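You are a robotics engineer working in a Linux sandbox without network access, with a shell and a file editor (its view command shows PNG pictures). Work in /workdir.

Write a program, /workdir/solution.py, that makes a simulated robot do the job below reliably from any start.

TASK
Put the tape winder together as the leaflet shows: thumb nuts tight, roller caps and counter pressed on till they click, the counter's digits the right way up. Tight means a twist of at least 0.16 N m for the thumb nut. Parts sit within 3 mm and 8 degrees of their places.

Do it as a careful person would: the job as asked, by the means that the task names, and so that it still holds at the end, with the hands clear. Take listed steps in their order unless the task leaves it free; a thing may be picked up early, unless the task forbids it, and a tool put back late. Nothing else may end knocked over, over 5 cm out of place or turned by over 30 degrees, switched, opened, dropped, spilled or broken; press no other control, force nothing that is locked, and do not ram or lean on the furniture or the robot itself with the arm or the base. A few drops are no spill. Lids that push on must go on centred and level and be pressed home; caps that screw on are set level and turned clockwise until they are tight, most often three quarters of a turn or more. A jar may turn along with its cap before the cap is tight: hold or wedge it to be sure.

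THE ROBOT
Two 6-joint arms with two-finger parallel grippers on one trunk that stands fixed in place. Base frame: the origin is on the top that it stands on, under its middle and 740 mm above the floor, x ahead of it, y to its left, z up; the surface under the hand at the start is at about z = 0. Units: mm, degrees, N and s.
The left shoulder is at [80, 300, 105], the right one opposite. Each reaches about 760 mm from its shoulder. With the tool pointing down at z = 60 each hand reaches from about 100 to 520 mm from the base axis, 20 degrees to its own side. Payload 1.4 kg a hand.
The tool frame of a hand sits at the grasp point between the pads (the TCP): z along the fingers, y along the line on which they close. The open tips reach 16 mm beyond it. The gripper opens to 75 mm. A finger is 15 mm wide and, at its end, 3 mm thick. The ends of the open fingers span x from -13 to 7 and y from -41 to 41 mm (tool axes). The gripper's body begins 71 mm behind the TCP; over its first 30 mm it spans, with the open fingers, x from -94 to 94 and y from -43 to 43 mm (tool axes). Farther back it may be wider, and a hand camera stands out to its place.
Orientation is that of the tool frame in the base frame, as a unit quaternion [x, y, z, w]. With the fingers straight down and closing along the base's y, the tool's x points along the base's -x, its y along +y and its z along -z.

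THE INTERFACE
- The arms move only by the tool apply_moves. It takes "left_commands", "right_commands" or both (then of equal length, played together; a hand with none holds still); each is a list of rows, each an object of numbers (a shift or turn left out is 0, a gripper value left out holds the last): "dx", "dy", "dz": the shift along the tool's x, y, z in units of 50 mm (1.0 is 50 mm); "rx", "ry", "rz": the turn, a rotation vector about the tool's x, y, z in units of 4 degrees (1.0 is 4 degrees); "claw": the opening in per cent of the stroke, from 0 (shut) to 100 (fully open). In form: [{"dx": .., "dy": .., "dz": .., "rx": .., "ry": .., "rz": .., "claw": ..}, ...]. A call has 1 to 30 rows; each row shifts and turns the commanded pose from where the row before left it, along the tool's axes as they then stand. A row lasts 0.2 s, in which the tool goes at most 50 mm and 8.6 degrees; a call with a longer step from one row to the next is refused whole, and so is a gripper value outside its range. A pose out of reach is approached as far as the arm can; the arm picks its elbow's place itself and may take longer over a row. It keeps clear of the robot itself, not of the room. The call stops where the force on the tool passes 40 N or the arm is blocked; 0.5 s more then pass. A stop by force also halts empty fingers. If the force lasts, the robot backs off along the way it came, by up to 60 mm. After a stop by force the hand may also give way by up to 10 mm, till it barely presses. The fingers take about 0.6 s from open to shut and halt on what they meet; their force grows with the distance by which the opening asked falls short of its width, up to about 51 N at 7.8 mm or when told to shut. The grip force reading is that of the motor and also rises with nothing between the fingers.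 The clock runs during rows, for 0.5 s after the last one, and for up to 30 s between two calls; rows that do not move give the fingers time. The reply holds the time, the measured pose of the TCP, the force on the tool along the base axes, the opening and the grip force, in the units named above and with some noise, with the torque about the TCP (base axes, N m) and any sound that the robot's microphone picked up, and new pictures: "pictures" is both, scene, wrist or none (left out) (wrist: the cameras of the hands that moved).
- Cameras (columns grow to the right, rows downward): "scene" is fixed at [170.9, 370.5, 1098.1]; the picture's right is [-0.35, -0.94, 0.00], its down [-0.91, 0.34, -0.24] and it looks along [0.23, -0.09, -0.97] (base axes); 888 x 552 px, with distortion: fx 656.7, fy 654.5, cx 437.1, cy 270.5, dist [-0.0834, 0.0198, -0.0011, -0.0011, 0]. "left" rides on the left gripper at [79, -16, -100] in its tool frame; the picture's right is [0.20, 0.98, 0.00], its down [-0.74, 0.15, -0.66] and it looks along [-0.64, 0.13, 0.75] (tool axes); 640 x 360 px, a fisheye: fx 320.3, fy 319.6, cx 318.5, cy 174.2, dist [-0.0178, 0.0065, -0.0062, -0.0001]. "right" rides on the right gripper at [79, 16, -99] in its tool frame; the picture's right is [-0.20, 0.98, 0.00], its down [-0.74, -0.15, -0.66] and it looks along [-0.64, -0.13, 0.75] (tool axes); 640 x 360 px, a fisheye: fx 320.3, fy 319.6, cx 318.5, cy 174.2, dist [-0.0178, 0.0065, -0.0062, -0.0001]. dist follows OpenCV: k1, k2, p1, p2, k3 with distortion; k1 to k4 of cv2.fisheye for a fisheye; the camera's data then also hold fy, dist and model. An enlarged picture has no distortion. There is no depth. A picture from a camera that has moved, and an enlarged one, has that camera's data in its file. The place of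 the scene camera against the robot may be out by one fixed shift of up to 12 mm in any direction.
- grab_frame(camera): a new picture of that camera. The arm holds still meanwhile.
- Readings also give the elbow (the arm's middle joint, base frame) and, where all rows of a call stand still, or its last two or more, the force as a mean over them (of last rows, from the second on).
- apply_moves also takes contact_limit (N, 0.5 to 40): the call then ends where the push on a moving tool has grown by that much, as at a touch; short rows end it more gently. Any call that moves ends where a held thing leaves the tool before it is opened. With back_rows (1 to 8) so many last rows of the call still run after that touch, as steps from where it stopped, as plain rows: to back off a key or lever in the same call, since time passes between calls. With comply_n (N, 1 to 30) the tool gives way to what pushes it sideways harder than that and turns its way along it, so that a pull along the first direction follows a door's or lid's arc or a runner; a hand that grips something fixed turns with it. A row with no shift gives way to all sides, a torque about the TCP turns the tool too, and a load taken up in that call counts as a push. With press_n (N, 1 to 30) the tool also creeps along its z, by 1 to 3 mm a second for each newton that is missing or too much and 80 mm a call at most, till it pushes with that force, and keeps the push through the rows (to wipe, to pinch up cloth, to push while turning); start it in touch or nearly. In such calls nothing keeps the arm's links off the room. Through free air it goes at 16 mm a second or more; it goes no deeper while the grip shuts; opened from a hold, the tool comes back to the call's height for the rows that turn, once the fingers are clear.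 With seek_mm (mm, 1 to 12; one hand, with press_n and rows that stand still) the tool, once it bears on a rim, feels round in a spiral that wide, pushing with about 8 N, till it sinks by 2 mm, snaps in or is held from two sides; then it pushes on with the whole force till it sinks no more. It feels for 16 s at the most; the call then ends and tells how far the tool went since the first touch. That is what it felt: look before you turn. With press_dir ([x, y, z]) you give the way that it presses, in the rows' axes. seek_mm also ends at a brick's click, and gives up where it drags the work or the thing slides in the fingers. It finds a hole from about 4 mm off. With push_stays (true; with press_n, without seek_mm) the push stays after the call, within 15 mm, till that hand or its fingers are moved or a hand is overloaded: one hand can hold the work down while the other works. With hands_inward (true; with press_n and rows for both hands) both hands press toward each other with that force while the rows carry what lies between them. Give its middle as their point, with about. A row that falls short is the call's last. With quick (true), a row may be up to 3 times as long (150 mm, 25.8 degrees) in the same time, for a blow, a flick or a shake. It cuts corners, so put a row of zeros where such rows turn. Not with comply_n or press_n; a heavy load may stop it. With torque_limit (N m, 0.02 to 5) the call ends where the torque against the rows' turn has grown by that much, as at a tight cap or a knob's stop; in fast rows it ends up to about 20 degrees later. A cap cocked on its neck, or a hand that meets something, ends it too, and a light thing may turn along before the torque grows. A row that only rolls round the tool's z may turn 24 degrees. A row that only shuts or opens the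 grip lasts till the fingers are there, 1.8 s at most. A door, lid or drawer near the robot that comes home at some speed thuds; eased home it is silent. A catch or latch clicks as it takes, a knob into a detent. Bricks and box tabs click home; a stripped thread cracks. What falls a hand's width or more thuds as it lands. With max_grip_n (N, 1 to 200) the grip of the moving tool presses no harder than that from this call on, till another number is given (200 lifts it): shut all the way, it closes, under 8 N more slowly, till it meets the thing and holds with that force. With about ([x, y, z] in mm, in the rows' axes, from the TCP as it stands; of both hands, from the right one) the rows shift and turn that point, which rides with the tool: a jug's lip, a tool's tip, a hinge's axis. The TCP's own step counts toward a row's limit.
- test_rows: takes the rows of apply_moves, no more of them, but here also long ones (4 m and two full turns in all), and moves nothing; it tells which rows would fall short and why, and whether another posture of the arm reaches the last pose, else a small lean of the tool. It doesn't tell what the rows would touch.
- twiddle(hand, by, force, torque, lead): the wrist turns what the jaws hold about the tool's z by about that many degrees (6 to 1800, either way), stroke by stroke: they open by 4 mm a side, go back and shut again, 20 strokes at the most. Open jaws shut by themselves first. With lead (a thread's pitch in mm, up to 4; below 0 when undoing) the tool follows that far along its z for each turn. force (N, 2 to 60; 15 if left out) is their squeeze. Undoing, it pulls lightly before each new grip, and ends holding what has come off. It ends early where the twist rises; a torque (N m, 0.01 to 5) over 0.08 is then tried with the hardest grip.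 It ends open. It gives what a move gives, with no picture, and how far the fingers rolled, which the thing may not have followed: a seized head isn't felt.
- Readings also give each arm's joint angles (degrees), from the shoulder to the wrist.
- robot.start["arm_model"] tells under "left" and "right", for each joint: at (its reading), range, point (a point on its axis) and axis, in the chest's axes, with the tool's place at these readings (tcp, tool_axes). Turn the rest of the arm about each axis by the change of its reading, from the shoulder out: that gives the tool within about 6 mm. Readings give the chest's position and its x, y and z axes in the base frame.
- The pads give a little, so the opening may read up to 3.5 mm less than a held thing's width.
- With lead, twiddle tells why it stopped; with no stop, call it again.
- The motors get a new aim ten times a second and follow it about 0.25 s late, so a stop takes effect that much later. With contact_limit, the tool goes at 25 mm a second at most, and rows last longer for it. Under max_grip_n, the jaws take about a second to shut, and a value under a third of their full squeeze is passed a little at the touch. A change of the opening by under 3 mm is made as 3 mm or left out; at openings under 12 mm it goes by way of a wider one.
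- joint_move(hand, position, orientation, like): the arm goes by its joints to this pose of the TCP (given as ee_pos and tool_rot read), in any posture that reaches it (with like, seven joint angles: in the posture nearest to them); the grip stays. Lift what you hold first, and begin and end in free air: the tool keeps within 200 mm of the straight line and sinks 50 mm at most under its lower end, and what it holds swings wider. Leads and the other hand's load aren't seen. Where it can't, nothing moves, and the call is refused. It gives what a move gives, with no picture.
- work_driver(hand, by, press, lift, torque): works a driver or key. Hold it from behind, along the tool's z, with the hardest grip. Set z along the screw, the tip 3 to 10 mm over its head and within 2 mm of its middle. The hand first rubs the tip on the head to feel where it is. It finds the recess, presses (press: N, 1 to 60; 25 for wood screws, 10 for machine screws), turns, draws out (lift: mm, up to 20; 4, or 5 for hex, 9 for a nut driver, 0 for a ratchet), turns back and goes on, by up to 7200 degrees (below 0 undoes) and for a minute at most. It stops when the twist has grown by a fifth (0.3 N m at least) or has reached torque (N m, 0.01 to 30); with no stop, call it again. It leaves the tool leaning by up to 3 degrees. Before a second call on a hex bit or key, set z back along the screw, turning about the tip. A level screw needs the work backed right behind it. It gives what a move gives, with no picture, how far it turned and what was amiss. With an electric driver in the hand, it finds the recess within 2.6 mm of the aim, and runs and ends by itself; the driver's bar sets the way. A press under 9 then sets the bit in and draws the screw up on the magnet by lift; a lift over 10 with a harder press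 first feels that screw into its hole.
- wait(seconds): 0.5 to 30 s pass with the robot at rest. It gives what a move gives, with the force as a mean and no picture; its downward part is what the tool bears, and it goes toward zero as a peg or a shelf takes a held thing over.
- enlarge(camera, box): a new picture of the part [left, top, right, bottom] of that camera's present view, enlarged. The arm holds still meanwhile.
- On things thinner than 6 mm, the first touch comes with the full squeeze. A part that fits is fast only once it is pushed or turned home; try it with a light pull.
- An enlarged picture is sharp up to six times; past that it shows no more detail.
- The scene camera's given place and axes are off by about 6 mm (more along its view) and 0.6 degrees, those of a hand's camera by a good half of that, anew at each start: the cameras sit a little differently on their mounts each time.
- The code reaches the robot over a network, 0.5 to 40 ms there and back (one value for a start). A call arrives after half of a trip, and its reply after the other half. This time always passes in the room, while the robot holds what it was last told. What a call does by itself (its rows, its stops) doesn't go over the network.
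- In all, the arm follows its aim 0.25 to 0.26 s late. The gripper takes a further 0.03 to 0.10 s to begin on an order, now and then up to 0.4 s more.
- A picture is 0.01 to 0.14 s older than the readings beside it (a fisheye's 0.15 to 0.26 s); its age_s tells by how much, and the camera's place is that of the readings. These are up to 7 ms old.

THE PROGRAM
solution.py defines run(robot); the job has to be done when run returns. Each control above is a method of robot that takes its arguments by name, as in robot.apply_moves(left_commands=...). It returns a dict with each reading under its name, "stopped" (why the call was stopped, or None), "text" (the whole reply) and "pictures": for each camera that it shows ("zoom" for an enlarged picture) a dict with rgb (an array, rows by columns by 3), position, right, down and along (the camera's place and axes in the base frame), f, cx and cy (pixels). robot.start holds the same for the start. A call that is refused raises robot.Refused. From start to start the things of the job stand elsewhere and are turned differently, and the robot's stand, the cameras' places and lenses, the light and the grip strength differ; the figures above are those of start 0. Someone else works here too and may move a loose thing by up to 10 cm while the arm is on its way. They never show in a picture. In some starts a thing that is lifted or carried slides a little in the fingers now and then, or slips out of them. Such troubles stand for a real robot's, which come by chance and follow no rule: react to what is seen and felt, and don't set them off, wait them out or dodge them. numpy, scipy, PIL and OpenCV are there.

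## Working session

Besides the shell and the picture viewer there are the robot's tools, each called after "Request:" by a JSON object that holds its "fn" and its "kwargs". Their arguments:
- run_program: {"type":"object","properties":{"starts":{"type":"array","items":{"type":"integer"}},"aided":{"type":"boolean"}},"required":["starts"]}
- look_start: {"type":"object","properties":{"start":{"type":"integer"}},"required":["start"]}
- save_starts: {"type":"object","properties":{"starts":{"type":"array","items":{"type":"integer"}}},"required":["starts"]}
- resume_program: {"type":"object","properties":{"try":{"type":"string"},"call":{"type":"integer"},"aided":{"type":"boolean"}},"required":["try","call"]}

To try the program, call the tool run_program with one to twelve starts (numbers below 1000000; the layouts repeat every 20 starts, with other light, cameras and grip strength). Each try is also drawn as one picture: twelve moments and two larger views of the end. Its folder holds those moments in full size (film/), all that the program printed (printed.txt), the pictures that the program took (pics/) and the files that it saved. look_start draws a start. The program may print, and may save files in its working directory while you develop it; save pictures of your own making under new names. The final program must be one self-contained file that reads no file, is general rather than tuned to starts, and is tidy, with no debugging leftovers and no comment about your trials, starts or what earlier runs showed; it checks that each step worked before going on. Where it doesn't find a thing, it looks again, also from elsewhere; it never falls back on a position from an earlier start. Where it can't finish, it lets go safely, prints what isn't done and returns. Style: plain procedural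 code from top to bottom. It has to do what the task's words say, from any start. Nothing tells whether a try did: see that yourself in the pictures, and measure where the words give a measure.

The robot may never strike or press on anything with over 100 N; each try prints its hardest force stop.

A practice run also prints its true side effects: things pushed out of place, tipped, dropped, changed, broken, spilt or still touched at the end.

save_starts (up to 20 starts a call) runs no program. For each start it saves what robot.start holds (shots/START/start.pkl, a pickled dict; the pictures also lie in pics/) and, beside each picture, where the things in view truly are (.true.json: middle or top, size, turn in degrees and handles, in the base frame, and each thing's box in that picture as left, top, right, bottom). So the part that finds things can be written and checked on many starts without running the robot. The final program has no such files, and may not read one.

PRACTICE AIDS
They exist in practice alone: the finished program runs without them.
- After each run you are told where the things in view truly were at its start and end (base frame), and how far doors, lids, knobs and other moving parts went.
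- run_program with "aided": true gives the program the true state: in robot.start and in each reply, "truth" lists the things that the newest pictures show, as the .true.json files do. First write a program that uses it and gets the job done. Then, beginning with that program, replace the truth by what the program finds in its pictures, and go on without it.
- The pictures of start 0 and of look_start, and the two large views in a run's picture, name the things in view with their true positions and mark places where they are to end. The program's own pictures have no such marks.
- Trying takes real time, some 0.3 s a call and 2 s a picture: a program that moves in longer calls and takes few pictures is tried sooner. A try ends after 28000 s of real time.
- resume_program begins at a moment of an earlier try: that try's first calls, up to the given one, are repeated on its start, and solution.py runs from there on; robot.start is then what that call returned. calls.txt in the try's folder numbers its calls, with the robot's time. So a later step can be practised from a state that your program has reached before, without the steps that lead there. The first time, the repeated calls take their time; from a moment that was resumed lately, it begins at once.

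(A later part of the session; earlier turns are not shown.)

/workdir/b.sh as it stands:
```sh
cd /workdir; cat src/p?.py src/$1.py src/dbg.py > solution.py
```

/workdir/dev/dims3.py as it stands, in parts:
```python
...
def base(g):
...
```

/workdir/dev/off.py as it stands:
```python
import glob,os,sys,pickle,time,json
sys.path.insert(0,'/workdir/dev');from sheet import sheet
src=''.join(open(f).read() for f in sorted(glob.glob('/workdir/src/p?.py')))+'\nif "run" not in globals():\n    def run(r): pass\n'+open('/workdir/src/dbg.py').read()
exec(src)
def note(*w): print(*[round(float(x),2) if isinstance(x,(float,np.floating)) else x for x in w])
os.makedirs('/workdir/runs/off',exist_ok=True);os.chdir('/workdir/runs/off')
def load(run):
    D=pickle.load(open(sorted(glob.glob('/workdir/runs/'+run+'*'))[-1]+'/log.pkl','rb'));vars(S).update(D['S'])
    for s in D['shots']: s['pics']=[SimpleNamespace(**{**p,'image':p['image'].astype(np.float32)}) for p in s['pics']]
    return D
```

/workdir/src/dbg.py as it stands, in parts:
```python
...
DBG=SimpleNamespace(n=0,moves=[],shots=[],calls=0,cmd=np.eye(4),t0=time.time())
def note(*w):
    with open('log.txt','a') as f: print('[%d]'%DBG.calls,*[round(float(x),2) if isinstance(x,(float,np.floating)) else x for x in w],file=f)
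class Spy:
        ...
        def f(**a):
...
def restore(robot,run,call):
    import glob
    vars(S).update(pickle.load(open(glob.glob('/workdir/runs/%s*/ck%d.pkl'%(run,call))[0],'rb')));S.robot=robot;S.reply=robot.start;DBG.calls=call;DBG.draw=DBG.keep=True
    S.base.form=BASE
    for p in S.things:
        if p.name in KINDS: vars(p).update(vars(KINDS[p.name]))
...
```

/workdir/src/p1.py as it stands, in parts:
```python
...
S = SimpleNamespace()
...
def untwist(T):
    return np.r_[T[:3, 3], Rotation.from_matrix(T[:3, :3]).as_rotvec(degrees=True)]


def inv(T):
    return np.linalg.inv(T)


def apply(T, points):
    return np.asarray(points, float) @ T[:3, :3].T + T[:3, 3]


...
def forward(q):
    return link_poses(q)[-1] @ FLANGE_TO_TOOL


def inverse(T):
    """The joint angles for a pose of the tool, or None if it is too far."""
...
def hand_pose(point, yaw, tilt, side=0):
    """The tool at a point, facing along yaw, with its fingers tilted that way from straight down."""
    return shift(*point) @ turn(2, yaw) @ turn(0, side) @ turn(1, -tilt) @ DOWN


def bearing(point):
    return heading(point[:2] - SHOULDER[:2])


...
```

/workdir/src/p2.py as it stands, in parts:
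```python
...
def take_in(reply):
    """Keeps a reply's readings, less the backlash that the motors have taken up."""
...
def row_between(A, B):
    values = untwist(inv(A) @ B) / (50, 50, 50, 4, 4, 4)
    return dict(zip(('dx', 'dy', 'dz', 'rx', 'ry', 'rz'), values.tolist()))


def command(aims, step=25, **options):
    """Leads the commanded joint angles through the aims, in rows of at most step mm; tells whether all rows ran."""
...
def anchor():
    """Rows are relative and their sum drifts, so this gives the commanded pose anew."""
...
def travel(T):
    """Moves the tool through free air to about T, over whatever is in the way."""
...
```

```bash
cd /workdir && cat > L <<'E'
#!/bin/bash
d=$(ls -d /workdir/runs/$1* | tail -1); grep -v '\] held\|\] base \[\|found\|loose' $d/log.txt | sed 's/np.float64//g' | cut -c1-220
E
chmod +x L; ./L 022
```

```text
[134] CHECKPOINT empty core
[134] ===== empty core ((15.05807727097542), 28, 0) 14.4
[140] grasp miss [ 1.24  1.68 -1.54]
[140] grasp miss [-0.53 -1.23  1.65 -0.07 -0.78  0.07]
[141] gap 32.9 34 12.8
[149] line up [-0.53  6.18 -2.25] lean 0.14
[150]    settle [-0.54  1.17 -2.25] -> [-0.4   1.21  0.21] [-0.    0.    0.    0.11  0.    0.  ]
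[151] line up [0.24 5.98 0.89] lean 0.68
[152]    settle [0.24 0.98 0.89] -> [0.44 0.5  0.6 ] [-0.    0.    0.    0.13  0.    0.  ]
[153]    settle [0.44 0.5  0.6 ] -> [0.39 0.07 0.07] [0.04 0.   0.   0.21 0.   0.  ]
[154] line up [ 0.16  5.33 -0.02] lean 0.5
[155] by readings [ 1.55  0.01 17.32 -0.88 -0.21 29.85] [-3.5, 1.6, 4.1]
[156] lowered [ 0.73 -0.72 17.43 -1.   -0.25 29.99] mouth 17.0
[158] line up [-0.2   2.23 -1.02] lean 0.66
[159]    settle [-0.2  -2.79 -1.  ] -> [ 0.44 -0.18  0.03] [0.04 0.   0.   0.17 0.   0.  ]
[160]    settle [ 0.44 -0.18  0.03] -> [-1.81 -0.71  0.1 ] [-0.15  0.    0.    0.17  0.    0.  ]
[161]    settle [-1.81 -0.71  0.1 ] -> [-1.67 -0.78 -0.07] [-0.32  0.    0.    0.17  0.    0.  ]
[162]    settle [-1.67 -0.78 -0.07] -> [-0.89 -0.79 -0.43] [-0.41  0.    0.    0.17  0.    0.  ]
[163] line up [-0.95  5.52 -0.56] lean 0.16
[164]    settle [-0.95  0.52 -0.56] -> [ 0.3  -0.61 -0.02] [-0.38  0.    0.    0.4   0.    0.  ]
[165] line up [0.13 4.35 0.68] lean 0.35
[166] by readings [ 0.68 -0.18 17.3  -0.79 -0.09 30.68] [-3.0, 1.1, 5.1]
[167] lowered [ 0.64 -0.86 17.35 -0.9  -0.14 30.78] mouth 17.0
[169] line up [-0.15  4.19 -1.11] lean 0.24
[170]    settle [-0.15 -0.81 -1.1 ] -> [-0.7  -0.94 -2.04] [-0.38  0.    0.    0.47  0.    0.  ]
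[171]    settle [-0.7  -0.94 -2.04] -> [ 0.84 -3.04 -1.19] [-0.3   0.    0.    0.62  0.    0.  ]
[172]    settle [ 0.84 -3.04 -1.19] -> [-1.97 -0.63 -2.89] [-0.54  0.27  0.    0.72  0.    0.  ]
[173]    settle [-1.97 -0.63 -2.89] -> [ 1.08 -3.61 -5.65] [-0.43  0.27  0.    0.42  0.    0.  ]
[174] line up [ 0.67  1.2  -5.08] lean 0.34
[175]    settle [ 0.68 -3.93 -5.04] -> [ 0.48 -3.38 -3.41] [-0.41  0.14  0.    0.32  0.    0.  ]
[176]    settle [ 0.48 -3.38 -3.41] -> [-1.36 -3.05 -4.87] [-0.55  0.14  0.    0.13  0.    0.  ]
[177]    settle [-1.36 -3.05 -4.87] -> [ 1.32 -1.02 -0.69] [-0.46  0.29  0.    0.46  0.    0.  ]
[178]    settle [ 1.32 -1.02 -0.69] -> [ 1.74 -4.49 -3.46] [-0.27  0.29  0.    0.52  0.    0.  ]
[179] line up [ 1.44  0.58 -4.01] lean 2.0
[180]    settle [ 1.46 -4.52 -3.96] -> [-1.73 -2.66 -4.37] [-0.49  0.24  0.    0.28  0.    0.  ]
[181]    settle [-1.73 -2.66 -4.37] -> [-1.36 -4.   -1.5 ] [-0.66  0.24  0.    0.36  0.    0.  ]
[182]    settle [-1.36 -4.   -1.5 ] -> [-0.22 -3.57 -3.43] [-0.72  0.19  0.    0.39  0.    0.  ]
[183]    settle [-0.22 -3.57 -3.43] -> [-1.37 -3.38 -2.69] [-0.72  0.06  0.    0.39  0.    0.  ]
[184] line up [-0.38  1.59 -2.64] lean 3.86
[185]    settle [-0.38 -3.46 -2.6 ] -> [-0.52 -2.34 -1.96] [-0.72 -0.01  0.    0.4   0.    0.  ]
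[186]    settle [-0.52 -2.34 -1.96] -> [ 2.29 -3.96 -2.27] [-0.53 -0.01  0.    0.29  0.    0.  ]
[187]    settle [ 2.29 -3.96 -2.27] -> [ 0.02 -1.46 -2.  ] [-0.56 -0.11  0.    0.13  0.    0.  ]
[188]    settle [ 0.02 -1.46 -2.  ] -> [ 1.07 -1.96 -0.1 ] [-0.56 -0.11  0.    0.21  0.    0.  ]
[189] line up [-0.02  3.33 -0.32] lean 5.22
[190] by readings [ 0.77 -0.79 16.77  3.71  2.3  34.38] [-2.1, 1.1, 4.8]
[191] lowered [ 0.82 -0.69 16.84  3.74  2.32 34.34] mouth 17.0
[193] line up [-0.3   3.49 -1.65] lean 4.94
[194]    settle [-0.3  -1.53 -1.64] -> [ 0.61 -2.12 -0.66] [-0.56 -0.11  0.    0.19  0.    0.  ]
[195]    settle [ 0.61 -2.12 -0.66] -> [ 4.36 -3.17 -2.21] [-0.11 -0.11  0.   -0.01  0.    0.  ]
[196]    settle [ 4.36 -3.17 -2.21] -> [-0.2  -2.23 -2.  ] [-0.16 -0.3   0.   -0.21  0.    0.  ]
[197]    settle [-0.2  -2.23 -2.  ] -> [-0.01 -2.81  1.23] [-0.16 -0.3   0.   -0.07  0.    0.  ]
[198] line up [-0.52  2.49  0.69] lean 5.88
[199]    settle [-0.52 -2.51  0.7 ] -> [ 4.03 -3.1   3.62] [ 0.18 -0.3   0.    0.49  0.    0.  ]
[200]    settle [ 4.03 -3.1   3.62] -> [-0.58 -1.78 -3.6 ] [ 0.09 -0.53  0.   -0.09  0.    0.  ]
[201]    settle [-0.58 -1.78 -3.6 ] -> [ 0.39 -2.08 -0.09] [ 0.09 -0.53  0.   -0.04  0.    0.  ]
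[202] line up [-0.15  2.65  0.23] lean 6.11
[203] by readings [-1.18 -0.43 18.13  4.25  3.11 33.91] [-3.4, 0.8, 6.4]
[204] lowered [-0.1   0.17 18.31  4.34  3.12 33.64] mouth 17.0
[206] line up [ 0.01  4.42 -0.11] lean 5.77
[207] by readings [-1.27 -0.94 18.32  3.79  2.85 33.97] [-3.2, 0.9, 6.0]
[208] lowered [-0.94 -0.43 18.24  3.8   2.91 33.81] mouth 17.0
[210] line up [ 2.06  2.43 -0.86] lean 4.82
[211]    settle [ 2.07 -2.59 -0.85] -> [ 1.54 -4.08 -0.79] [ 0.17 -0.53  0.   -0.21  0.    0.  ]
[212]    settle [ 1.54 -4.08 -0.79] -> [-0.34 -0.75 -0.72] [ 0.19 -0.61  0.   -0.32  0.    0.  ]
[213]    settle [-0.34 -0.75 -0.72] -> [ 0.91 -1.86  1.13] [ 0.19 -0.61  0.   -0.22  0.    0.  ]
[214]    settle [ 0.91 -1.86  1.13] -> [ 0.14 -2.16 -0.11] [ 0.26 -0.61  0.   -0.17  0.    0.  ]
[215] line up [1.55 4.43 0.02] lean 5.67
[216]    settle [ 1.55 -0.57  0.02] -> [ 1.26 -0.68 -0.65] [ 0.34 -0.61  0.   -0.17  0.    0.  ]
[217]    settle [ 1.26 -0.68 -0.65] -> [-0.69 -1.32 -1.53] [ 0.24 -0.61  0.   -0.46  0.    0.  ]
[218]    settle [-0.69 -1.32 -1.53] -> [-0.61 -2.52  0.59] [ 0.18 -0.61  0.   -0.5   0.    0.  ]
[219]    settle [-0.61 -2.52  0.59] -> [ 0.85 -2.77  0.85] [ 0.19 -0.61  0.   -0.52  0.    0.  ]
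[220] line up [0.8  2.1  1.02] lean 5.98
[221]    settle [ 0.8  -2.9   1.04] -> [ 0.24 -3.22  1.28] [ 0.23 -0.61  0.   -0.63  0.    0.  ]
[222]    settle [ 0.24 -3.22  1.28] -> [ 0.98  0.32 -0.14] [ 0.23 -0.56  0.   -0.66  0.    0.  ]
[223]    settle [ 0.98  0.32 -0.14] -> [-0.92 -0.36 -1.83] [ 0.11 -0.56  0.   -0.66  0.    0.  ]
[224]    settle [-0.92 -0.36 -1.83] -> [-0.13 -0.23 -0.86] [ 0.1  -0.56  0.   -0.94  0.    0.  ]
[225] line up [ 0.6   4.76 -1.08] lean 6.0
[226]    settle [ 0.6  -0.25 -1.07] -> [ 0.8  -0.19  2.1 ] [ 0.07 -0.56  0.   -0.73  0.    0.  ]
[227]    settle [ 0.8  -0.19  2.1 ] -> [ 0.56 -0.15 -0.93] [ 0.11 -0.56  0.   -0.9   0.    0.  ]
[228]    settle [ 0.56 -0.15 -0.93] -> [ 2.18 -0.16 -0.03] [ 0.3  -0.56  0.   -0.98  0.    0.  ]
[229]    settle [ 2.18 -0.16 -0.03] -> [ 0.4   0.12 -2.49] [ 0.31 -0.56  0.   -0.98  0.    0.  ]
[230] line up [-0.35  4.94 -2.41] lean 6.31
[231]    settle [-0.36 -0.08 -2.41] -> [ 2.34 -0.07  1.54] [ 0.31 -0.56  0.   -0.8   0.    0.  ]
[232]    settle [ 2.34 -0.07  1.54] -> [ 1.55 -0.32 -0.18] [ 0.4  -0.56  0.   -0.9   0.    0.  ]
[233]    settle [ 1.55 -0.32 -0.18] -> [ 0.1   0.28 -3.21] [ 0.39 -0.56  0.   -0.9   0.    0.  ]
[234]    settle [ 0.1   0.28 -3.21] -> [1.57 1.82 1.37] [ 0.39 -0.56  0.   -1.    0.    0.  ]
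[235] by readings [-2.34 -1.4  18.21  3.49  4.58 26.  ] [-2.9, -0.7, 3.4]
[236] lowered [-1.09 -0.78 18.37  3.42  4.62 25.68] mouth 17.0
[238] line up [ 3.6   5.73 -3.48] lean 5.85
[239]    settle [ 3.63  0.71 -3.47] -> [0.8  3.73 1.5 ] [ 0.4  -0.56  0.   -1.19  0.    0.  ]
[240]    settle [0.8  3.73 1.5 ] -> [-0.94  3.17  1.6 ] [ 0.4  -0.46  0.   -1.32  0.    0.  ]
[241]    settle [-0.94  3.17  1.6 ] -> [-1.18  2.28  2.29] [ 0.4  -0.51  0.   -1.45  0.    0.  ]
[242]    settle [-1.18  2.28  2.29] -> [-0.54  2.86  2.18] [ 0.29 -0.51  0.   -1.46  0.    0.  ]
[244] line up [0.96 8.3  1.94] lean 5.76
[245]    settle [0.95 3.27 1.96] -> [-0.57  2.83  3.19] [ 0.29 -0.44  0.   -1.39  0.    0.  ]
[246]    settle [-0.57  2.83  3.19] -> [-0.36  4.89  3.58] [ 0.21 -0.44  0.   -1.37  0.    0.  ]
[247]    settle [-0.36  4.89  3.58] -> [0.66 3.2  2.63] [ 0.21 -0.26  0.   -1.25  0.    0.  ]
[248]    settle [0.66 3.2  2.63] -> [0.19 2.28 2.26] [ 0.2  -0.22  0.   -1.24  0.    0.  ]
[249] line up [-0.14  6.73  2.78] lean 4.61
[250]    settle [-0.14  1.7   2.78] -> [2.14 3.   3.46] [ 0.2  -0.22  0.   -1.13  0.    0.  ]
[251]    settle [2.14 3.   3.46] -> [-1.22  3.89  1.07] [ 0.06 -0.22  0.   -1.18  0.    0.  ]
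[252]    settle [-1.22  3.89  1.07] -> [0.87 1.98 1.78] [ 0.15 -0.01  0.   -0.96  0.    0.  ]
[253]    settle [0.87 1.98 1.78] -> [0.36 1.67 0.24] [ 0.07 -0.01  0.   -1.12  0.    0.  ]
[254] line up [0.67 7.04 0.25] lean 4.12
[255]    settle [0.67 2.04 0.26] -> [-0.61  2.97 -2.46] [-0.01 -0.01  0.   -1.12  0.    0.  ]
[256]    settle [-0.61  2.97 -2.46] -> [0.08 3.93 1.94] [-0.08 -0.01  0.   -0.99  0.    0.  ]
[257]    settle [0.08 3.93 1.94] -> [ 0.61 -0.08  1.03] [-0.08 -0.16  0.   -1.03  0.    0.  ]
[258]    settle [ 0.61 -0.08  1.03] -> [1.97 0.13 0.18] [ 0.05 -0.16  0.   -0.92  0.    0.  ]
[259] line up [1.85 4.87 0.64] lean 4.12
[260]    settle [ 1.85 -0.13  0.64] -> [0.03 0.2  0.94] [-0.01 -0.16  0.   -0.96  0.    0.  ]
[261]    settle [0.03 0.2  0.94] -> [-0.05  0.2   0.55] [-0.01 -0.16  0.   -0.78  0.    0.  ]
[262]    settle [-0.05  0.2   0.55] -> [0.38 0.34 0.02] [-0.01 -0.16  0.   -0.81  0.    0.  ]
[263] by readings [ 0.01 -1.35 12.52 -0.7   3.37 20.11] [-1.0, 0.7, 0.2]
[264] lowered [ 0.43 -0.91 12.52 -0.66  3.49 19.96] mouth 17.0
[265] down [ 0.51 -0.4  -0.04  0.08  0.11 29.46] [1.1, -0.6, 5.4]
[267]    seen [ 0.29 -0.83  0.21 -0.03 -0.01 29.55]
[269] CHECKPOINT full roll
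[269] ===== full roll None inf
[273] tray [654.47 420.13   0.     0.     0.    45.  ] 0.88
[273] drag 35 -90 [-84.27 -53.03   0.  ]
[279] finger [-2.65 -1.78 -0.47] [2.4, 0.1, 3.1]
[280] finger [ 0.26  1.77 -0.55] [4.4, 2.9, 3.9]
[282] finger [ 0.43  0.73 -0.09] [4.1, 3.1, 4.6]
[284] finger [-1.01 -0.51  0.32] [1.5, 3.2, 4.3]
[287] ===== full roll ((16.024822382540364), 22, 0) 4.18
[294] grasp miss [-0.62 -1.19 -1.44]
[294] grasp miss [-2.01  0.62 -0.76 -0.01 -0.48 -0.04]
[295] gap 57.0 58 16.2
[302] line up [-1.28  6.13 -2.28] lean 0.34
[303]    settle [-1.29  1.12 -2.28] -> [-1.47  0.3   2.62] [-0.17 -0.16  0.   -0.4   0.    0.  ]
[304]    settle [-1.47  0.3   2.62] -> [0.39 0.3  1.36] [-0.12 -0.16  0.   -0.24  0.    0.  ]
[305]    settle [0.39 0.3  1.36] -> [ 0.02 -0.39  0.55] [-0.12 -0.16  0.    0.01  0.    0.  ]
[306]    settle [ 0.02 -0.39  0.55] -> [ 0.41 -2.15  0.37] [-0.12 -0.16  0.    0.33  0.    0.  ]
[307] line up [0.6  3.16 0.65] lean 0.44
[308]    settle [ 0.6  -1.84  0.65] -> [ 0.42 -2.93 -0.61] [-0.09 -0.16  0.    0.48  0.    0.  ]
[309]    settle [ 0.42 -2.93 -0.61] -> [ 1.31 -5.44 -0.46] [ 0.02 -0.16  0.    0.71  0.    0.  ]
[310]    settle [ 1.31 -5.44 -0.46] -> [-1.3   0.47 -4.94] [-0.08  0.14  0.    0.54  0.    0.  ]
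[311]    settle [-1.3   0.47 -4.94] -> [-1.17 -3.54 -3.91] [-0.2   0.14  0.    0.56  0.    0.  ]
[312] line up [-0.46  1.86 -3.78] lean 0.77
[313]    settle [-0.47 -3.21 -3.74] -> [ 0.82 -2.43 -4.07] [-0.13  0.21  0.    0.49  0.    0.  ]
[314]    settle [ 0.82 -2.43 -4.07] -> [-0.39 -4.79  0.19] [-0.16  0.21  0.    0.82  0.    0.  ]
[315]    settle [-0.39 -4.79  0.19] -> [ 0.08 -2.33  0.  ] [-0.16  0.18  0.    0.82  0.    0.  ]
[316] line up [-0.66  2.26 -0.75] lean 2.52
[317]    settle [-0.66 -2.76 -0.73] -> [ 1.19 -5.19 -1.3 ] [-0.1   0.18  0.    0.91  0.    0.  ]
[318]    settle [ 1.19 -5.19 -1.3 ] -> [-0.88 -2.58 -5.41] [-0.12  0.27  0.    0.75  0.    0.  ]
[319]    settle [-0.88 -2.58 -5.41] -> [ 3.54 -4.87  1.13] [0.09 0.27 0.   1.2  0.   0.  ]
[320]    settle [ 3.54 -4.87  1.13] -> [-1.46 -3.51 -5.81] [-0.    0.33  0.    1.05  0.    0.  ]
[321] line up [-1.44  1.32 -5.63] lean 3.08
[322]    settle [-1.46 -3.81 -5.55] -> [-0.39 -3.16 -6.1 ] [0.02 0.46 0.   0.99 0.   0.  ]
[323]    settle [-0.39 -3.16 -6.1 ] -> [-1.6  -3.89 -5.5 ] [0.02 0.39 0.   0.75 0.   0.  ]
[324]    settle [-1.6  -3.89 -5.5 ] -> [-1.82 -4.07 -4.52] [-0.1   0.37  0.    0.78  0.    0.  ]
[325]    settle [-1.82 -4.07 -4.52] -> [-1.31 -3.77 -5.53] [-0.18  0.31  0.    0.54  0.    0.  ]
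[326] by readings [  4.74  -2.41  16.26   6.24  -3.63 141.11] [-0.6, 1.5, 5.1]
[327] lowered [  4.12  -2.76  16.77   6.32  -3.72 141.16] mouth 17.0
[329] line up [-0.82  2.26 -5.37] lean 6.56
[330]    settle [-0.83 -2.85 -5.3 ] -> [ 3.52 -3.89  1.54] [0.08 0.31 0.   1.01 0.   0.  ]
[331]    settle [ 3.52 -3.89  1.54] -> [-1.95 -2.86 -4.88] [-0.04  0.35  0.    0.9   0.    0.  ]
[332]    settle [-1.95 -2.86 -4.88] -> [-1.54 -5.54 -0.67] [-0.09  0.35  0.    1.28  0.    0.  ]
[333]    settle [-1.54 -5.54 -0.67] -> [-1.62 -3.43 -4.64] [-0.21  0.4   0.    1.35  0.    0.  ]
[335] line up [-0.53  1.46 -4.58] lean 8.09
[336]    settle [-0.54 -3.64 -4.51] -> [-1.46 -2.   -4.85] [-0.27  0.5   0.    1.28  0.    0.  ]
[337]    settle [-1.46 -2.   -4.85] -> [ 1.81 -5.23 -2.65] [-0.09  0.5   0.    1.5   0.    0.  ]
[338]    settle [ 1.81 -5.23 -2.65] -> [ 0.49 -3.89 -3.9 ] [-0.08  0.41  0.    1.48  0.    0.  ]
[339]    settle [ 0.49 -3.89 -3.9 ] -> [ 1.18 -4.   -3.66] [-0.02  0.39  0.    1.5   0.    0.  ]
[340] line up [ 0.53  1.05 -3.75] lean 10.61
[341]    settle [ 0.53 -4.03 -3.69] -> [ 0.62 -3.24 -3.74] [0.02 0.35 0.   1.5  0.   0.  ]
[342]    settle [ 0.62 -3.24 -3.74] -> [ 0.81 -4.37 -3.19] [0.05 0.15 0.   1.43 0.   0.  ]
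[343]    settle [ 0.81 -4.37 -3.19] -> [ 0.02 -2.32 -4.15] [0.09 0.15 0.   1.32 0.   0.  ]
[344]    settle [ 0.02 -2.32 -4.15] -> [ 0.72 -5.06 -1.92] [0.09 0.15 0.   1.36 0.   0.  ]
[345] line up [ 0.08  0.56 -1.94] lean 12.49
[346]    settle [ 0.08 -4.49 -1.89] -> [ 0.22 -3.75 -3.  ] [ 0.09 -0.06  0.    1.2   0.    0.  ]
[347]    settle [ 0.22 -3.75 -3.  ] -> [ 0.98 -0.87 -3.8 ] [0.09 0.   0.   1.02 0.   0.  ]
[348]    settle [ 0.98 -0.87 -3.8 ] -> [-1.18 -3.1  -2.98] [-0.03  0.    0.    0.96  0.    0.  ]
[349]    settle [-1.18 -3.1  -2.98] -> [ 0.01 -3.42 -2.7 ] [ 0.13 -0.13  0.    0.97  0.    0.  ]
[350] line up [ 0.77  1.14 -2.81] lean 13.58
[351]    settle [ 0.77 -3.92 -2.76] -> [-0.6  -1.24 -3.64] [ 0.12 -0.04  0.    0.96  0.    0.  ]
[352]    settle [-0.6  -1.24 -3.64] -> [ 4.11 -2.9   1.52] [ 0.33 -0.04  0.    1.27  0.    0.  ]
[353]    settle [ 4.11 -2.9   1.52] -> [ 3.84 -2.78  1.46] [ 0.47 -0.04  0.    1.48  0.    0.  ]
[354]    settle [ 3.84 -2.78  1.46] -> [-0.27 -2.72 -1.39] [ 0.22 -0.04  0.    1.31  0.    0.  ]
[355] by readings [ -2.48  -0.82  10.57  16.64  -8.6  143.45] [-3.1, 0.0, 3.2]
[355] lowered [ -2.48  -0.82  10.57  16.64  -8.6  143.45] mouth 17.0
[357] down [ -0.33  -0.97  -0.38  -0.43   0.06 140.01] [3.1, 0.2, 7.4]
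[359]    seen [  0.29   0.13  -0.11  -0.44  -0.15 139.9 ]
[361] CHECKPOINT upper flange
[361] ===== upper flange ((-46.40207741925724), 16, 0) 3.16
[367] grasp miss [ 0.64  5.14 -0.69]
[368]    settle [ 0.64  5.14 -0.69] -> [1.41 3.06 0.07] [0.22 0.2  0.   1.31 0.   0.  ]
[369]    settle [1.41 3.06 0.07] -> [ 1.16  0.23 -0.56] [0.22 0.25 0.   1.31 0.   0.  ]
[369] grasp miss [-0.45 -1.16  0.3  -0.01 -0.87  0.1 ]
[370] gap 23.2 24 21.0
[376] line up [ 2.08  5.12 -1.57] lean 0.66
[377]    settle [ 2.09  0.12 -1.56] -> [-1.84 -1.63 -7.3 ] [0.08 0.25 0.   0.41 0.   0.  ]
[378]    settle [-1.84 -1.63 -7.3 ] -> [-1.95 -1.52 -2.85] [-0.11  0.25  0.    0.11  0.    0.  ]
[379]    settle [-1.95 -1.52 -2.85] -> [ 0.8  -2.79 -2.54] [-0.04  0.25  0.   -0.01  0.    0.  ]
[380]    settle [ 0.8  -2.79 -2.54] -> [ 0.7 -4.5  3. ] [-0.04  0.25  0.    0.63  0.    0.  ]
[381] line up [ 0.28 -0.17  3.07] lean 0.38
[382]    settle [ 0.28 -5.15  3.11] -> [ 0.36 -5.8  -1.2 ] [-0.04 -0.09  0.    0.66  0.    0.  ]
[383]    settle [ 0.36 -5.8  -1.2 ] -> [ 0.91 -1.59 -4.39] [-0.04 -0.04  0.    0.36  0.    0.  ]
[384]    settle [ 0.91 -1.59 -4.39] -> [ 0.11 -6.98 -1.03] [-0.04 -0.04  0.    0.89  0.    0.  ]
[385]    settle [ 0.11 -6.98 -1.03] -> [ 1.27 -1.27 -5.64] [-0.04  0.22  0.    0.7   0.    0.  ]
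[386] line up [ 0.25  3.33 -5.68] lean 0.51
[387]    settle [ 0.26 -1.76 -5.66] -> [ 0.65 -7.88 -1.17] [-0.04  0.22  0.    1.13  0.    0.  ]
[388]    settle [ 0.65 -7.88 -1.17] -> [ 0.57 -2.54 -6.66] [-0.04  0.41  0.    0.87  0.    0.  ]
[389]    settle [ 0.57 -2.54 -6.66] -> [ 0.93 -7.56 -1.  ] [-0.04  0.41  0.    1.33  0.    0.  ]
[390]    settle [ 0.93 -7.56 -1.  ] -> [ 3.66 -4.81 -3.45] [0.2  0.46 0.   1.5  0.   0.  ]
[391] line up [ 4.8   0.77 -3.94] lean 2.77
[392]    settle [ 4.84 -4.31 -3.87] -> [ 0.24 -4.51 -4.76] [0.24 0.43 0.   1.42 0.   0.  ]
[393]    settle [ 0.24 -4.51 -4.76] -> [ 1.04 -4.37 -4.61] [0.24 0.5  0.   1.49 0.   0.  ]
[394]    settle [ 1.04 -4.37 -4.61] -> [ 3.52 -4.23 -1.79] [0.46 0.45 0.   1.5  0.   0.  ]
[395]    settle [ 3.52 -4.23 -1.79] -> [-0.69 -4.52 -4.3 ] [0.37 0.59 0.   1.5  0.   0.  ]
[397] line up [-0.77  0.31 -3.72] lean 5.63
[398]    settle [-0.78 -4.77 -3.67] -> [ 0.43 -5.11 -2.38] [0.37 0.65 0.   1.5  0.   0.  ]
[399]    settle [ 0.43 -5.11 -2.38] -> [ 0.82 -5.65 -1.64] [0.37 0.51 0.   1.5  0.   0.  ]
[400]    settle [ 0.82 -5.65 -1.64] -> [ 0.75 -5.16 -3.53] [0.37 0.49 0.   1.5  0.   0.  ]
[401]    settle [ 0.75 -5.16 -3.53] -> [ 0.77 -6.83 -0.95] [0.37 0.39 0.   1.5  0.   0.  ]
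[402] by readings [ -0.74  -1.12  18.39  10.53  -2.69 138.31] [0.1, 0.1, 1.4]
[402] lowered [ -0.74  -1.12  18.39  10.53  -2.69 138.31] mouth 26.6
[404] down [ -0.42  -0.65   0.29   0.07  -0.42 140.  ] [4.7, 0.5, 9.3]
[406]    seen [  0.13  -0.15   0.13   0.09  -0.61 139.94]
[408] CHECKPOINT crank flange
[408] ===== crank flange ((-62.72592591373253), 16, 0) 3.54
[414] grasp miss [-1.18  7.35  0.14]
[415]    settle [-1.18  7.35  0.14] -> [-1.63 -1.07 -0.07] [0.37 0.31 0.   1.5  0.   0.  ]
[416] grasp miss [-1.3  -0.73 -0.02]
[416] grasp miss [-0.34  1.3  -0.66 -0.11 -1.22  0.02]
[417] gap 22.8 24 22.7
[423] line up [ 0.7   5.01 -0.39] lean 0.28
[424] by readings [  1.34  -1.37  18.24  -2.28   2.1  119.89] [-0.5, 0.6, 0.8]
[424] lowered [  1.34  -1.37  18.24  -2.28   2.1  119.89] mouth 26.6
[425] down [  0.74  -1.49  16.76   0.45  -0.58 119.99] [-1.0, -0.4, 17.4]
[426] down [  0.97  -1.1   16.77   0.55  -0.64 119.97] [-0.3, -0.5, 15.8]
[427] down [ -0.3   -0.73  14.8    0.93  -0.73 120.02] [0.0, -0.5, 4.1]
[428] down [  0.05  -0.7    0.13  -0.47   0.23 119.9 ] [1.2, -0.3, 7.0]
[430]    seen [  0.37  -0.19   0.1   -0.35   0.09 119.8 ]
[432] CHECKPOINT nuts
[432] real s 962.09 sim t 839.5
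```

```bash
cd /workdir && cat > dev/j1.py <<'E'
exec(open('/workdir/dev/off.py').read())
D=load(sys.argv[1])
np.set_printoptions(precision=2,suppress=True,linewidth=200,floatmode='fixed',sign=' ')
a,b=int(sys.argv[2]),int(sys.argv[3]);last=None
for m in D['moves']:
    q=inverse(np.r_[np.c_[forward(m['raw'])[:3,:3],m['pos']],[[0,0,0,1]]])
    if a<=m['call']<=b:
        print(m['call'],'dq',q-last,'lag',(m['aim']-q),'F',m['F'])
    last=q
E
python3 dev/j1.py 022 147 175;python3 dev/j1.py 022 374 386
```

```text
148 dq [-0.15  0.97  6.98 -8.43 -0.30 -0.06] lag [ 0.02  0.84  0.04 -0.21 -0.01  0.08] F [0.0, -0.4, 0.7]
150 dq [ 0.06 -0.19  0.15 -0.65 -0.10 -0.14] lag [ 0.30  0.10 -0.16  0.73  0.10  0.13] F [1.1, 1.2, -0.4]
152 dq [-0.18  0.12 -0.09  0.16 -0.00  0.02] lag [ 0.01 -0.14  0.09  0.70 -0.02 -0.03] F [0.9, 0.3, 0.0]
153 dq [ 0.17  0.02  0.09  0.00  0.00  0.07] lag [ 0.36  0.00 -0.09  0.81  0.00 -0.06] F [1.7, 0.0, 0.5]
155 dq [-0.01  1.25 -0.33  0.43 -0.00  0.20] lag [-0.16  1.81  0.33 -0.45  0.00 -0.19] F [-3.5, 1.6, 4.1]
157 dq [ 0.13 -0.89  0.12 -0.15  0.10  0.14] lag [-0.04 -0.96 -0.13  0.17 -0.10 -0.11] F [4.8, 0.1, -0.5]
159 dq [-0.05 -0.26 -0.07 -0.15  0.00  0.04] lag [ 0.07  0.35  0.07  0.70  0.01 -0.03] F [0.4, -0.1, 1.6]
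160 dq [ 0.41 -0.05  0.11 -0.17 -0.00  0.12] lag [ 0.13 -0.01 -0.11  0.15 -0.00 -0.11] F [1.5, -0.4, -0.5]
161 dq [-0.08 -0.02  0.05 -0.04 -0.00  0.12] lag [ 0.03  0.03 -0.05  0.04  0.00 -0.11] F [1.5, 0.6, 0.6]
162 dq [-0.14 -0.03  0.03  0.02  0.00  0.15] lag [-0.00  0.02 -0.03 -0.02 -0.00 -0.14] F [2.0, -0.1, 0.7]
164 dq [-0.17 -0.05  0.32 -0.48 -0.00  0.23] lag [ 0.07  0.05 -0.32  1.10  0.00 -0.22] F [1.7, -0.5, -0.1]
166 dq [ 0.02  0.86 -0.05  0.28 -0.00  0.13] lag [-0.06  2.02  0.06 -0.30  0.00 -0.10] F [-3.0, 1.1, 5.1]
168 dq [ 0.03 -0.80 -0.05  0.03 -0.00  0.13] lag [ 0.01 -1.05  0.05 -0.02  0.00 -0.12] F [1.2, 0.0, -0.3]
170 dq [ 0.06 -0.24  0.50 -0.33  0.00  0.15] lag [-0.06  0.33 -0.50  1.06 -0.00 -0.14] F [1.1, -1.0, 0.7]
171 dq [-0.14 -0.03  0.46 -0.70  0.00  0.25] lag [ 0.15 -0.02 -0.44  1.27 -0.00 -0.24] F [1.9, 0.2, 0.7]
172 dq [ 0.38 -0.89  0.69 -0.44  0.10  0.49] lag [-0.15  1.04 -0.67  1.34 -0.10 -0.46] F [-0.2, 0.7, -0.6]
173 dq [-0.40 -0.11  0.71 -0.14  0.00  0.19] lag [ 0.08  0.02 -0.69  0.78  0.01 -0.14] F [-0.5, 0.4, -0.2]
175 dq [ 0.08 -0.42  0.51 -0.94  0.10  0.19] lag [ 0.04  0.66 -0.49  0.80 -0.10 -0.17] F [-1.0, -0.2, 0.2]
374 dq [-0.04 -0.12  0.17 -0.15  0.02  0.06] lag [-0.23  0.12  0.12  0.06  0.34  0.10] F [-2.6, -0.6, -0.1]
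375 dq [ 0.29 -0.19  2.19 -1.70 -0.10 -0.21] lag [ 0.14 -1.19  0.84 -1.04 -0.36 -0.60] F [8.4, -0.4, 1.8]
377 dq [ 0.59  0.23  0.08  1.19 -0.00 -0.11] lag [ 0.29 -0.14 -0.10  0.37  0.06  0.16] F [-0.8, 0.4, -1.4]
378 dq [-0.01 -0.05  0.13 -1.08  0.10 -0.11] lag [ 0.15  0.07 -0.13  0.46 -0.11  0.09] F [0.2, 0.4, -0.5]
379 dq [-0.28 -0.07  0.39 -0.42  0.01  0.02] lag [ 0.30  0.06 -0.38  0.46  0.01 -0.03] F [-0.8, 0.1, -0.9]
380 dq [-0.16 -0.05  0.46 -1.61  0.01  0.04] lag [-0.01  0.04 -0.45  1.60 -0.01 -0.03] F [1.1, -0.1, 0.6]
382 dq [-0.00 -0.08  0.36  0.62 -0.00 -0.00] lag [ 0.01  0.33 -0.34  1.23  0.00  0.01] F [1.1, 0.1, 0.9]
383 dq [-0.05 -0.83  0.50  0.23 -0.01 -0.05] lag [ 0.05  0.60 -0.49  0.71  0.01  0.05] F [-2.2, 0.0, -0.9]
384 dq [ 0.25 -0.10  1.24 -1.83  0.01 -0.06] lag [ 0.27  0.01 -1.22  1.79 -0.01  0.05] F [4.5, 0.5, -0.2]
385 dq [-0.25 -1.28  0.99  0.09 -0.01 -0.05] lag [ 0.10  0.99 -0.97  1.12  0.02  0.04] F [-1.7, 0.3, -0.1]
```

```bash
cd /workdir && cat > src/t8.py <<'E'
def raw():
    r=S.reply;q=np.delete(r['left_joint angles'],2);f=forward(q);f[:3,3]=r['left_ee_pos'];return inverse(f)
def probe(tag):
    q=S.aim.copy();L=[]
    for s in (1,-1):
        command([q-s*d for d in (.7,1.4,2.1)]+[q-s*d for d in np.linspace(2,0,8)]+[q],12);L.append(raw())
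    m=(L[0]+L[1])/2
    note(tag,'real-belief',m-q,untwist(inv(forward(q))@forward(m)))
    anchor()
def rows(R,n=3):
    for _ in range(n): take_in(S.robot.apply_moves(left_commands=R*(30//len(R))))
def run(robot):
    restore(robot,'020_start4',134);DBG.draw=False
    pt=apply(S.base.pose,(0,0,140))
    travel(hand_pose(pt,bearing(pt),25))
    probe('none');probe('none')
    q=S.aim.copy();A=forward(q)
    for j,d in ((3,4),(0,3),(4,4)):
        B=forward(q+np.eye(6)[j]*d)
        rows([row_between(A,B),row_between(B,A)]);probe('J%d'%(j+1))
    B=forward(q+np.eye(6)[3]*4)
    rows([row_between(A,B),{'dx':0},{'dx':0},row_between(B,A),{'dx':0},{'dx':0}],9);probe('J4 pauses')
    rows([{'dx':.4},{'dx':-.4}]);probe('dx')
    rows([{'ry':1},{'ry':-1}]);probe('ry')
    rows([{'dx':0}]);probe('zeros')
    rows([{'dx':.2}]+[{'dx':-.2/29}]*29);probe('small dx')
    rows([{'ry':1}]+[{'ry':-1/29}]*29);probe('small ry')
E
sh b.sh t8
```

```text
(no output)
```

Request:
{"fn": "resume_program", "kwargs": {"try": "020_start4", "call": 134}}

```text
start 4: the program ran to its end; ended at 567 s after 68 calls; force stops 0; side effects: none; picture: runs/023_start4/film.png
truly, at the start (base frame, mm): winder base middle [423.0, 244.0, 34.0], turned -140.0 degrees; lower flange middle [742.0, 410.0, 14.0], turned -135.0 degrees; lower flange middle [658.0, 325.0, 14.0], turned -135.0 degrees; full roll middle [666.0, 503.0, 14.0], turned -135.0 degrees; upper flange middle [339.0, 7.0, 12.0], turned -135.0 degrees; empty core middle [612.0, 449.0, 14.0], turned -135.0 degrees; crank flange middle [255.0, -78.0, 12.0], turned -135.0 degrees; guide roller middle [296.0, 85.0, 16.0], turned -135.0 degrees; guide roller middle [257.0, 47.0, 16.0], turned -135.0 degrees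; guide roller middle [219.0, 8.0, 16.0], turned -135.0 degrees; thumb nut middle [134.0, 11.0, 13.0], turned 135.0 degrees; thumb nut middle [178.0, -33.0, 13.0], turned 135.0 degrees; roller cap middle [252.0, 129.0, 11.0], turned 135.0 degrees; roller cap middle [214.0, 91.0, 11.0], turned 135.0 degrees; roller cap middle [175.0, 52.0, 11.0], turned 135.0 degrees; counter middle [560.0, 397.0, 23.0], turned -135.0 degrees
truly, at the end (base frame, mm): winder base middle [423.0, 244.0, 34.0], turned -140.0 degrees; lower flange middle [370.0, 173.0, 28.0], turned -162.0 degrees; lower flange middle [501.0, 284.0, 28.0], turned -157.0 degrees; full roll middle [666.0, 503.0, 14.0], turned -135.0 degrees; upper flange middle [339.0, 7.0, 12.0], turned -135.0 degrees; empty core middle [611.0, 449.0, 14.0], turned -135.0 degrees; crank flange middle [255.0, -78.0, 12.0], turned -135.0 degrees; guide roller middle [296.0, 85.0, 16.0], turned -135.0 degrees; guide roller middle [257.0, 47.0, 16.0], turned -135.0 degrees; guide roller middle [219.0, 8.0, 16.0], turned -135.0 degrees; thumb nut middle [134.0, 11.0, 13.0], turned 135.0 degrees; thumb nut middle [178.0, -33.0, 13.0], turned 135.0 degrees; roller cap middle [252.0, 129.0, 11.0], turned 135.0 degrees; roller cap middle [214.0, 91.0, 11.0], turned 135.0 degrees; roller cap middle [175.0, 52.0, 11.0], turned 135.0 degrees; counter middle [442.0, 221.0, 33.0], turned -139.0 degrees
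```

```bash
cd /workdir && ./L 023; head -c 1500 runs/023_start4/calls.txt; tail -n 5 runs/023_start4/calls.txt | cut -c1-400
```

```text
[138] none real-belief [0.01 0.15 0.14 0.17 0.05 0.13] [ 1.85 -0.17  1.22 -0.    0.47 -0.13]
[141] none real-belief [0.04 0.23 0.09 0.29 0.02 0.07] [ 2.22 -0.4   1.39  0.05  0.61 -0.04]
[147] J4 real-belief [-0.05  0.14  0.76 -0.84 -0.13 -0.17] [1.26 0.02 3.96 0.11 0.05 0.12]
[153] J1 real-belief [ 0.03  0.38 -0.07  0.01 -0.07  0.01] [ 0.33 -0.39  1.97  0.11  0.31  0.02]
[159] J5 real-belief [-0.03 -0.23 -0.18  0.57 -0.1   0.09] [ 0.88 -0.29 -2.36  0.1   0.15 -0.12]
[171] J4 pauses real-belief [-0.08  0.15  0.65 -0.74  0.05 -0.1 ] [ 1.1   0.69  3.58 -0.08  0.07  0.03]
[177] dx real-belief [-0.01  0.04  0.26 -0.23 -0.01  0.17] [ 0.61 -0.15  1.27  0.01  0.06 -0.18]
[183] ry real-belief [-0.04  0.1   0.4  -0.08 -0.16 -0.12] [ 2.19 -0.25  1.94  0.17  0.4   0.07]
[189] zeros real-belief [ 0.13  0.01 -0.03  0.09  0.23  0.11] [ 0.16 -0.27 -0.1  -0.17  0.08  0.01]
[195] small dx real-belief [-0.02 -0.56  1.09 -0.31 -0.07 -0.05] [ 3.97 -0.33  0.59  0.08  0.21  0.02]
[201] small ry real-belief [-0.07  0.07  0.21 -0.07 -0.07 -0.1 ] [1.13 0.27 1.14 0.06 0.21 0.03]
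[202] real s 176.7 sim t 567.2
1 1.8 s apply_moves
2 3.7 s apply_moves
3 6.2 s apply_moves
4 7.5 s apply_moves
5 7.5 s enlarge
6 8.7 s apply_moves
7 8.7 s enlarge
8 9.8 s apply_moves
9 9.8 s enlarge
10 11.6 s apply_moves
11 11.6 s enlarge
12 14.4 s apply_moves
13 14.4 s enlarge
14 17.1 s apply_moves
15 17.1 s enlarge
16 20.1 s apply_moves
17 20.1 s enlarge
18 25.4 s apply_moves
19 25.4 s enlarge
20 30.1 s apply_moves
21 30.1 s enlarge
22 31.9 s apply_moves
23 32.0 s enlarge
24 35.3 s apply_moves
25 35.3 s enlarge
26 39.6 s apply_moves
27 39.6 s enlarge
28 43.7 s apply_moves
29 43.7 s enlarge
30 49.0 s apply_moves
31 49.0 s enlarge
32 56.2 s apply_moves
33 56.2 s enlarge
34 64.5 s apply_moves
35 64.5 s enlarge
36 73.8 s apply_moves
37 73.8 s enlarge
38 81.8 s apply_moves
39 81.8 s enlarge
40 86.7 s apply_moves
41 92.7 s apply_moves
42 92.7 s enlarge
43 94.9 s apply_moves
44 94.9 s enlarge
45 97.7 s apply_moves
46 100.2 s apply_moves
47 103.1 s apply_moves
48 106.0 s apply_moves
49 107.8 s apply_moves
50 109.1 s apply_moves
51 109.1 s enlarge
52 114.6 s apply_moves
53 115.7 s apply_moves
54 115.7 s enlarge
55 118.5 s apply_moves
56 121.3 s apply_moves
57 124.0 s apply_moves
58 126.5 s apply_moves
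59 126.5 s enlarge
60 128.5 s apply_moves
61 131.4 s apply_moves
62 133.0 s apply_moves
63 134.3 s apply_moves
64 135.7 s apply_moves
65 137.0 s apply_moves
66 137.0 s enlarge
67 138.2 s apply_moves
68 139.6 s apply_moves
69 140.6 s apply_moves
70 146.8 s apply_moves
71 146.8 s enlarge
72 149.0 s apply_moves
73 149.198 552.9 s apply_moves
199 559.5 s apply_moves
200 563.0 s apply_moves
201 566.5 s apply_moves
202 567.2 s joint_move
```

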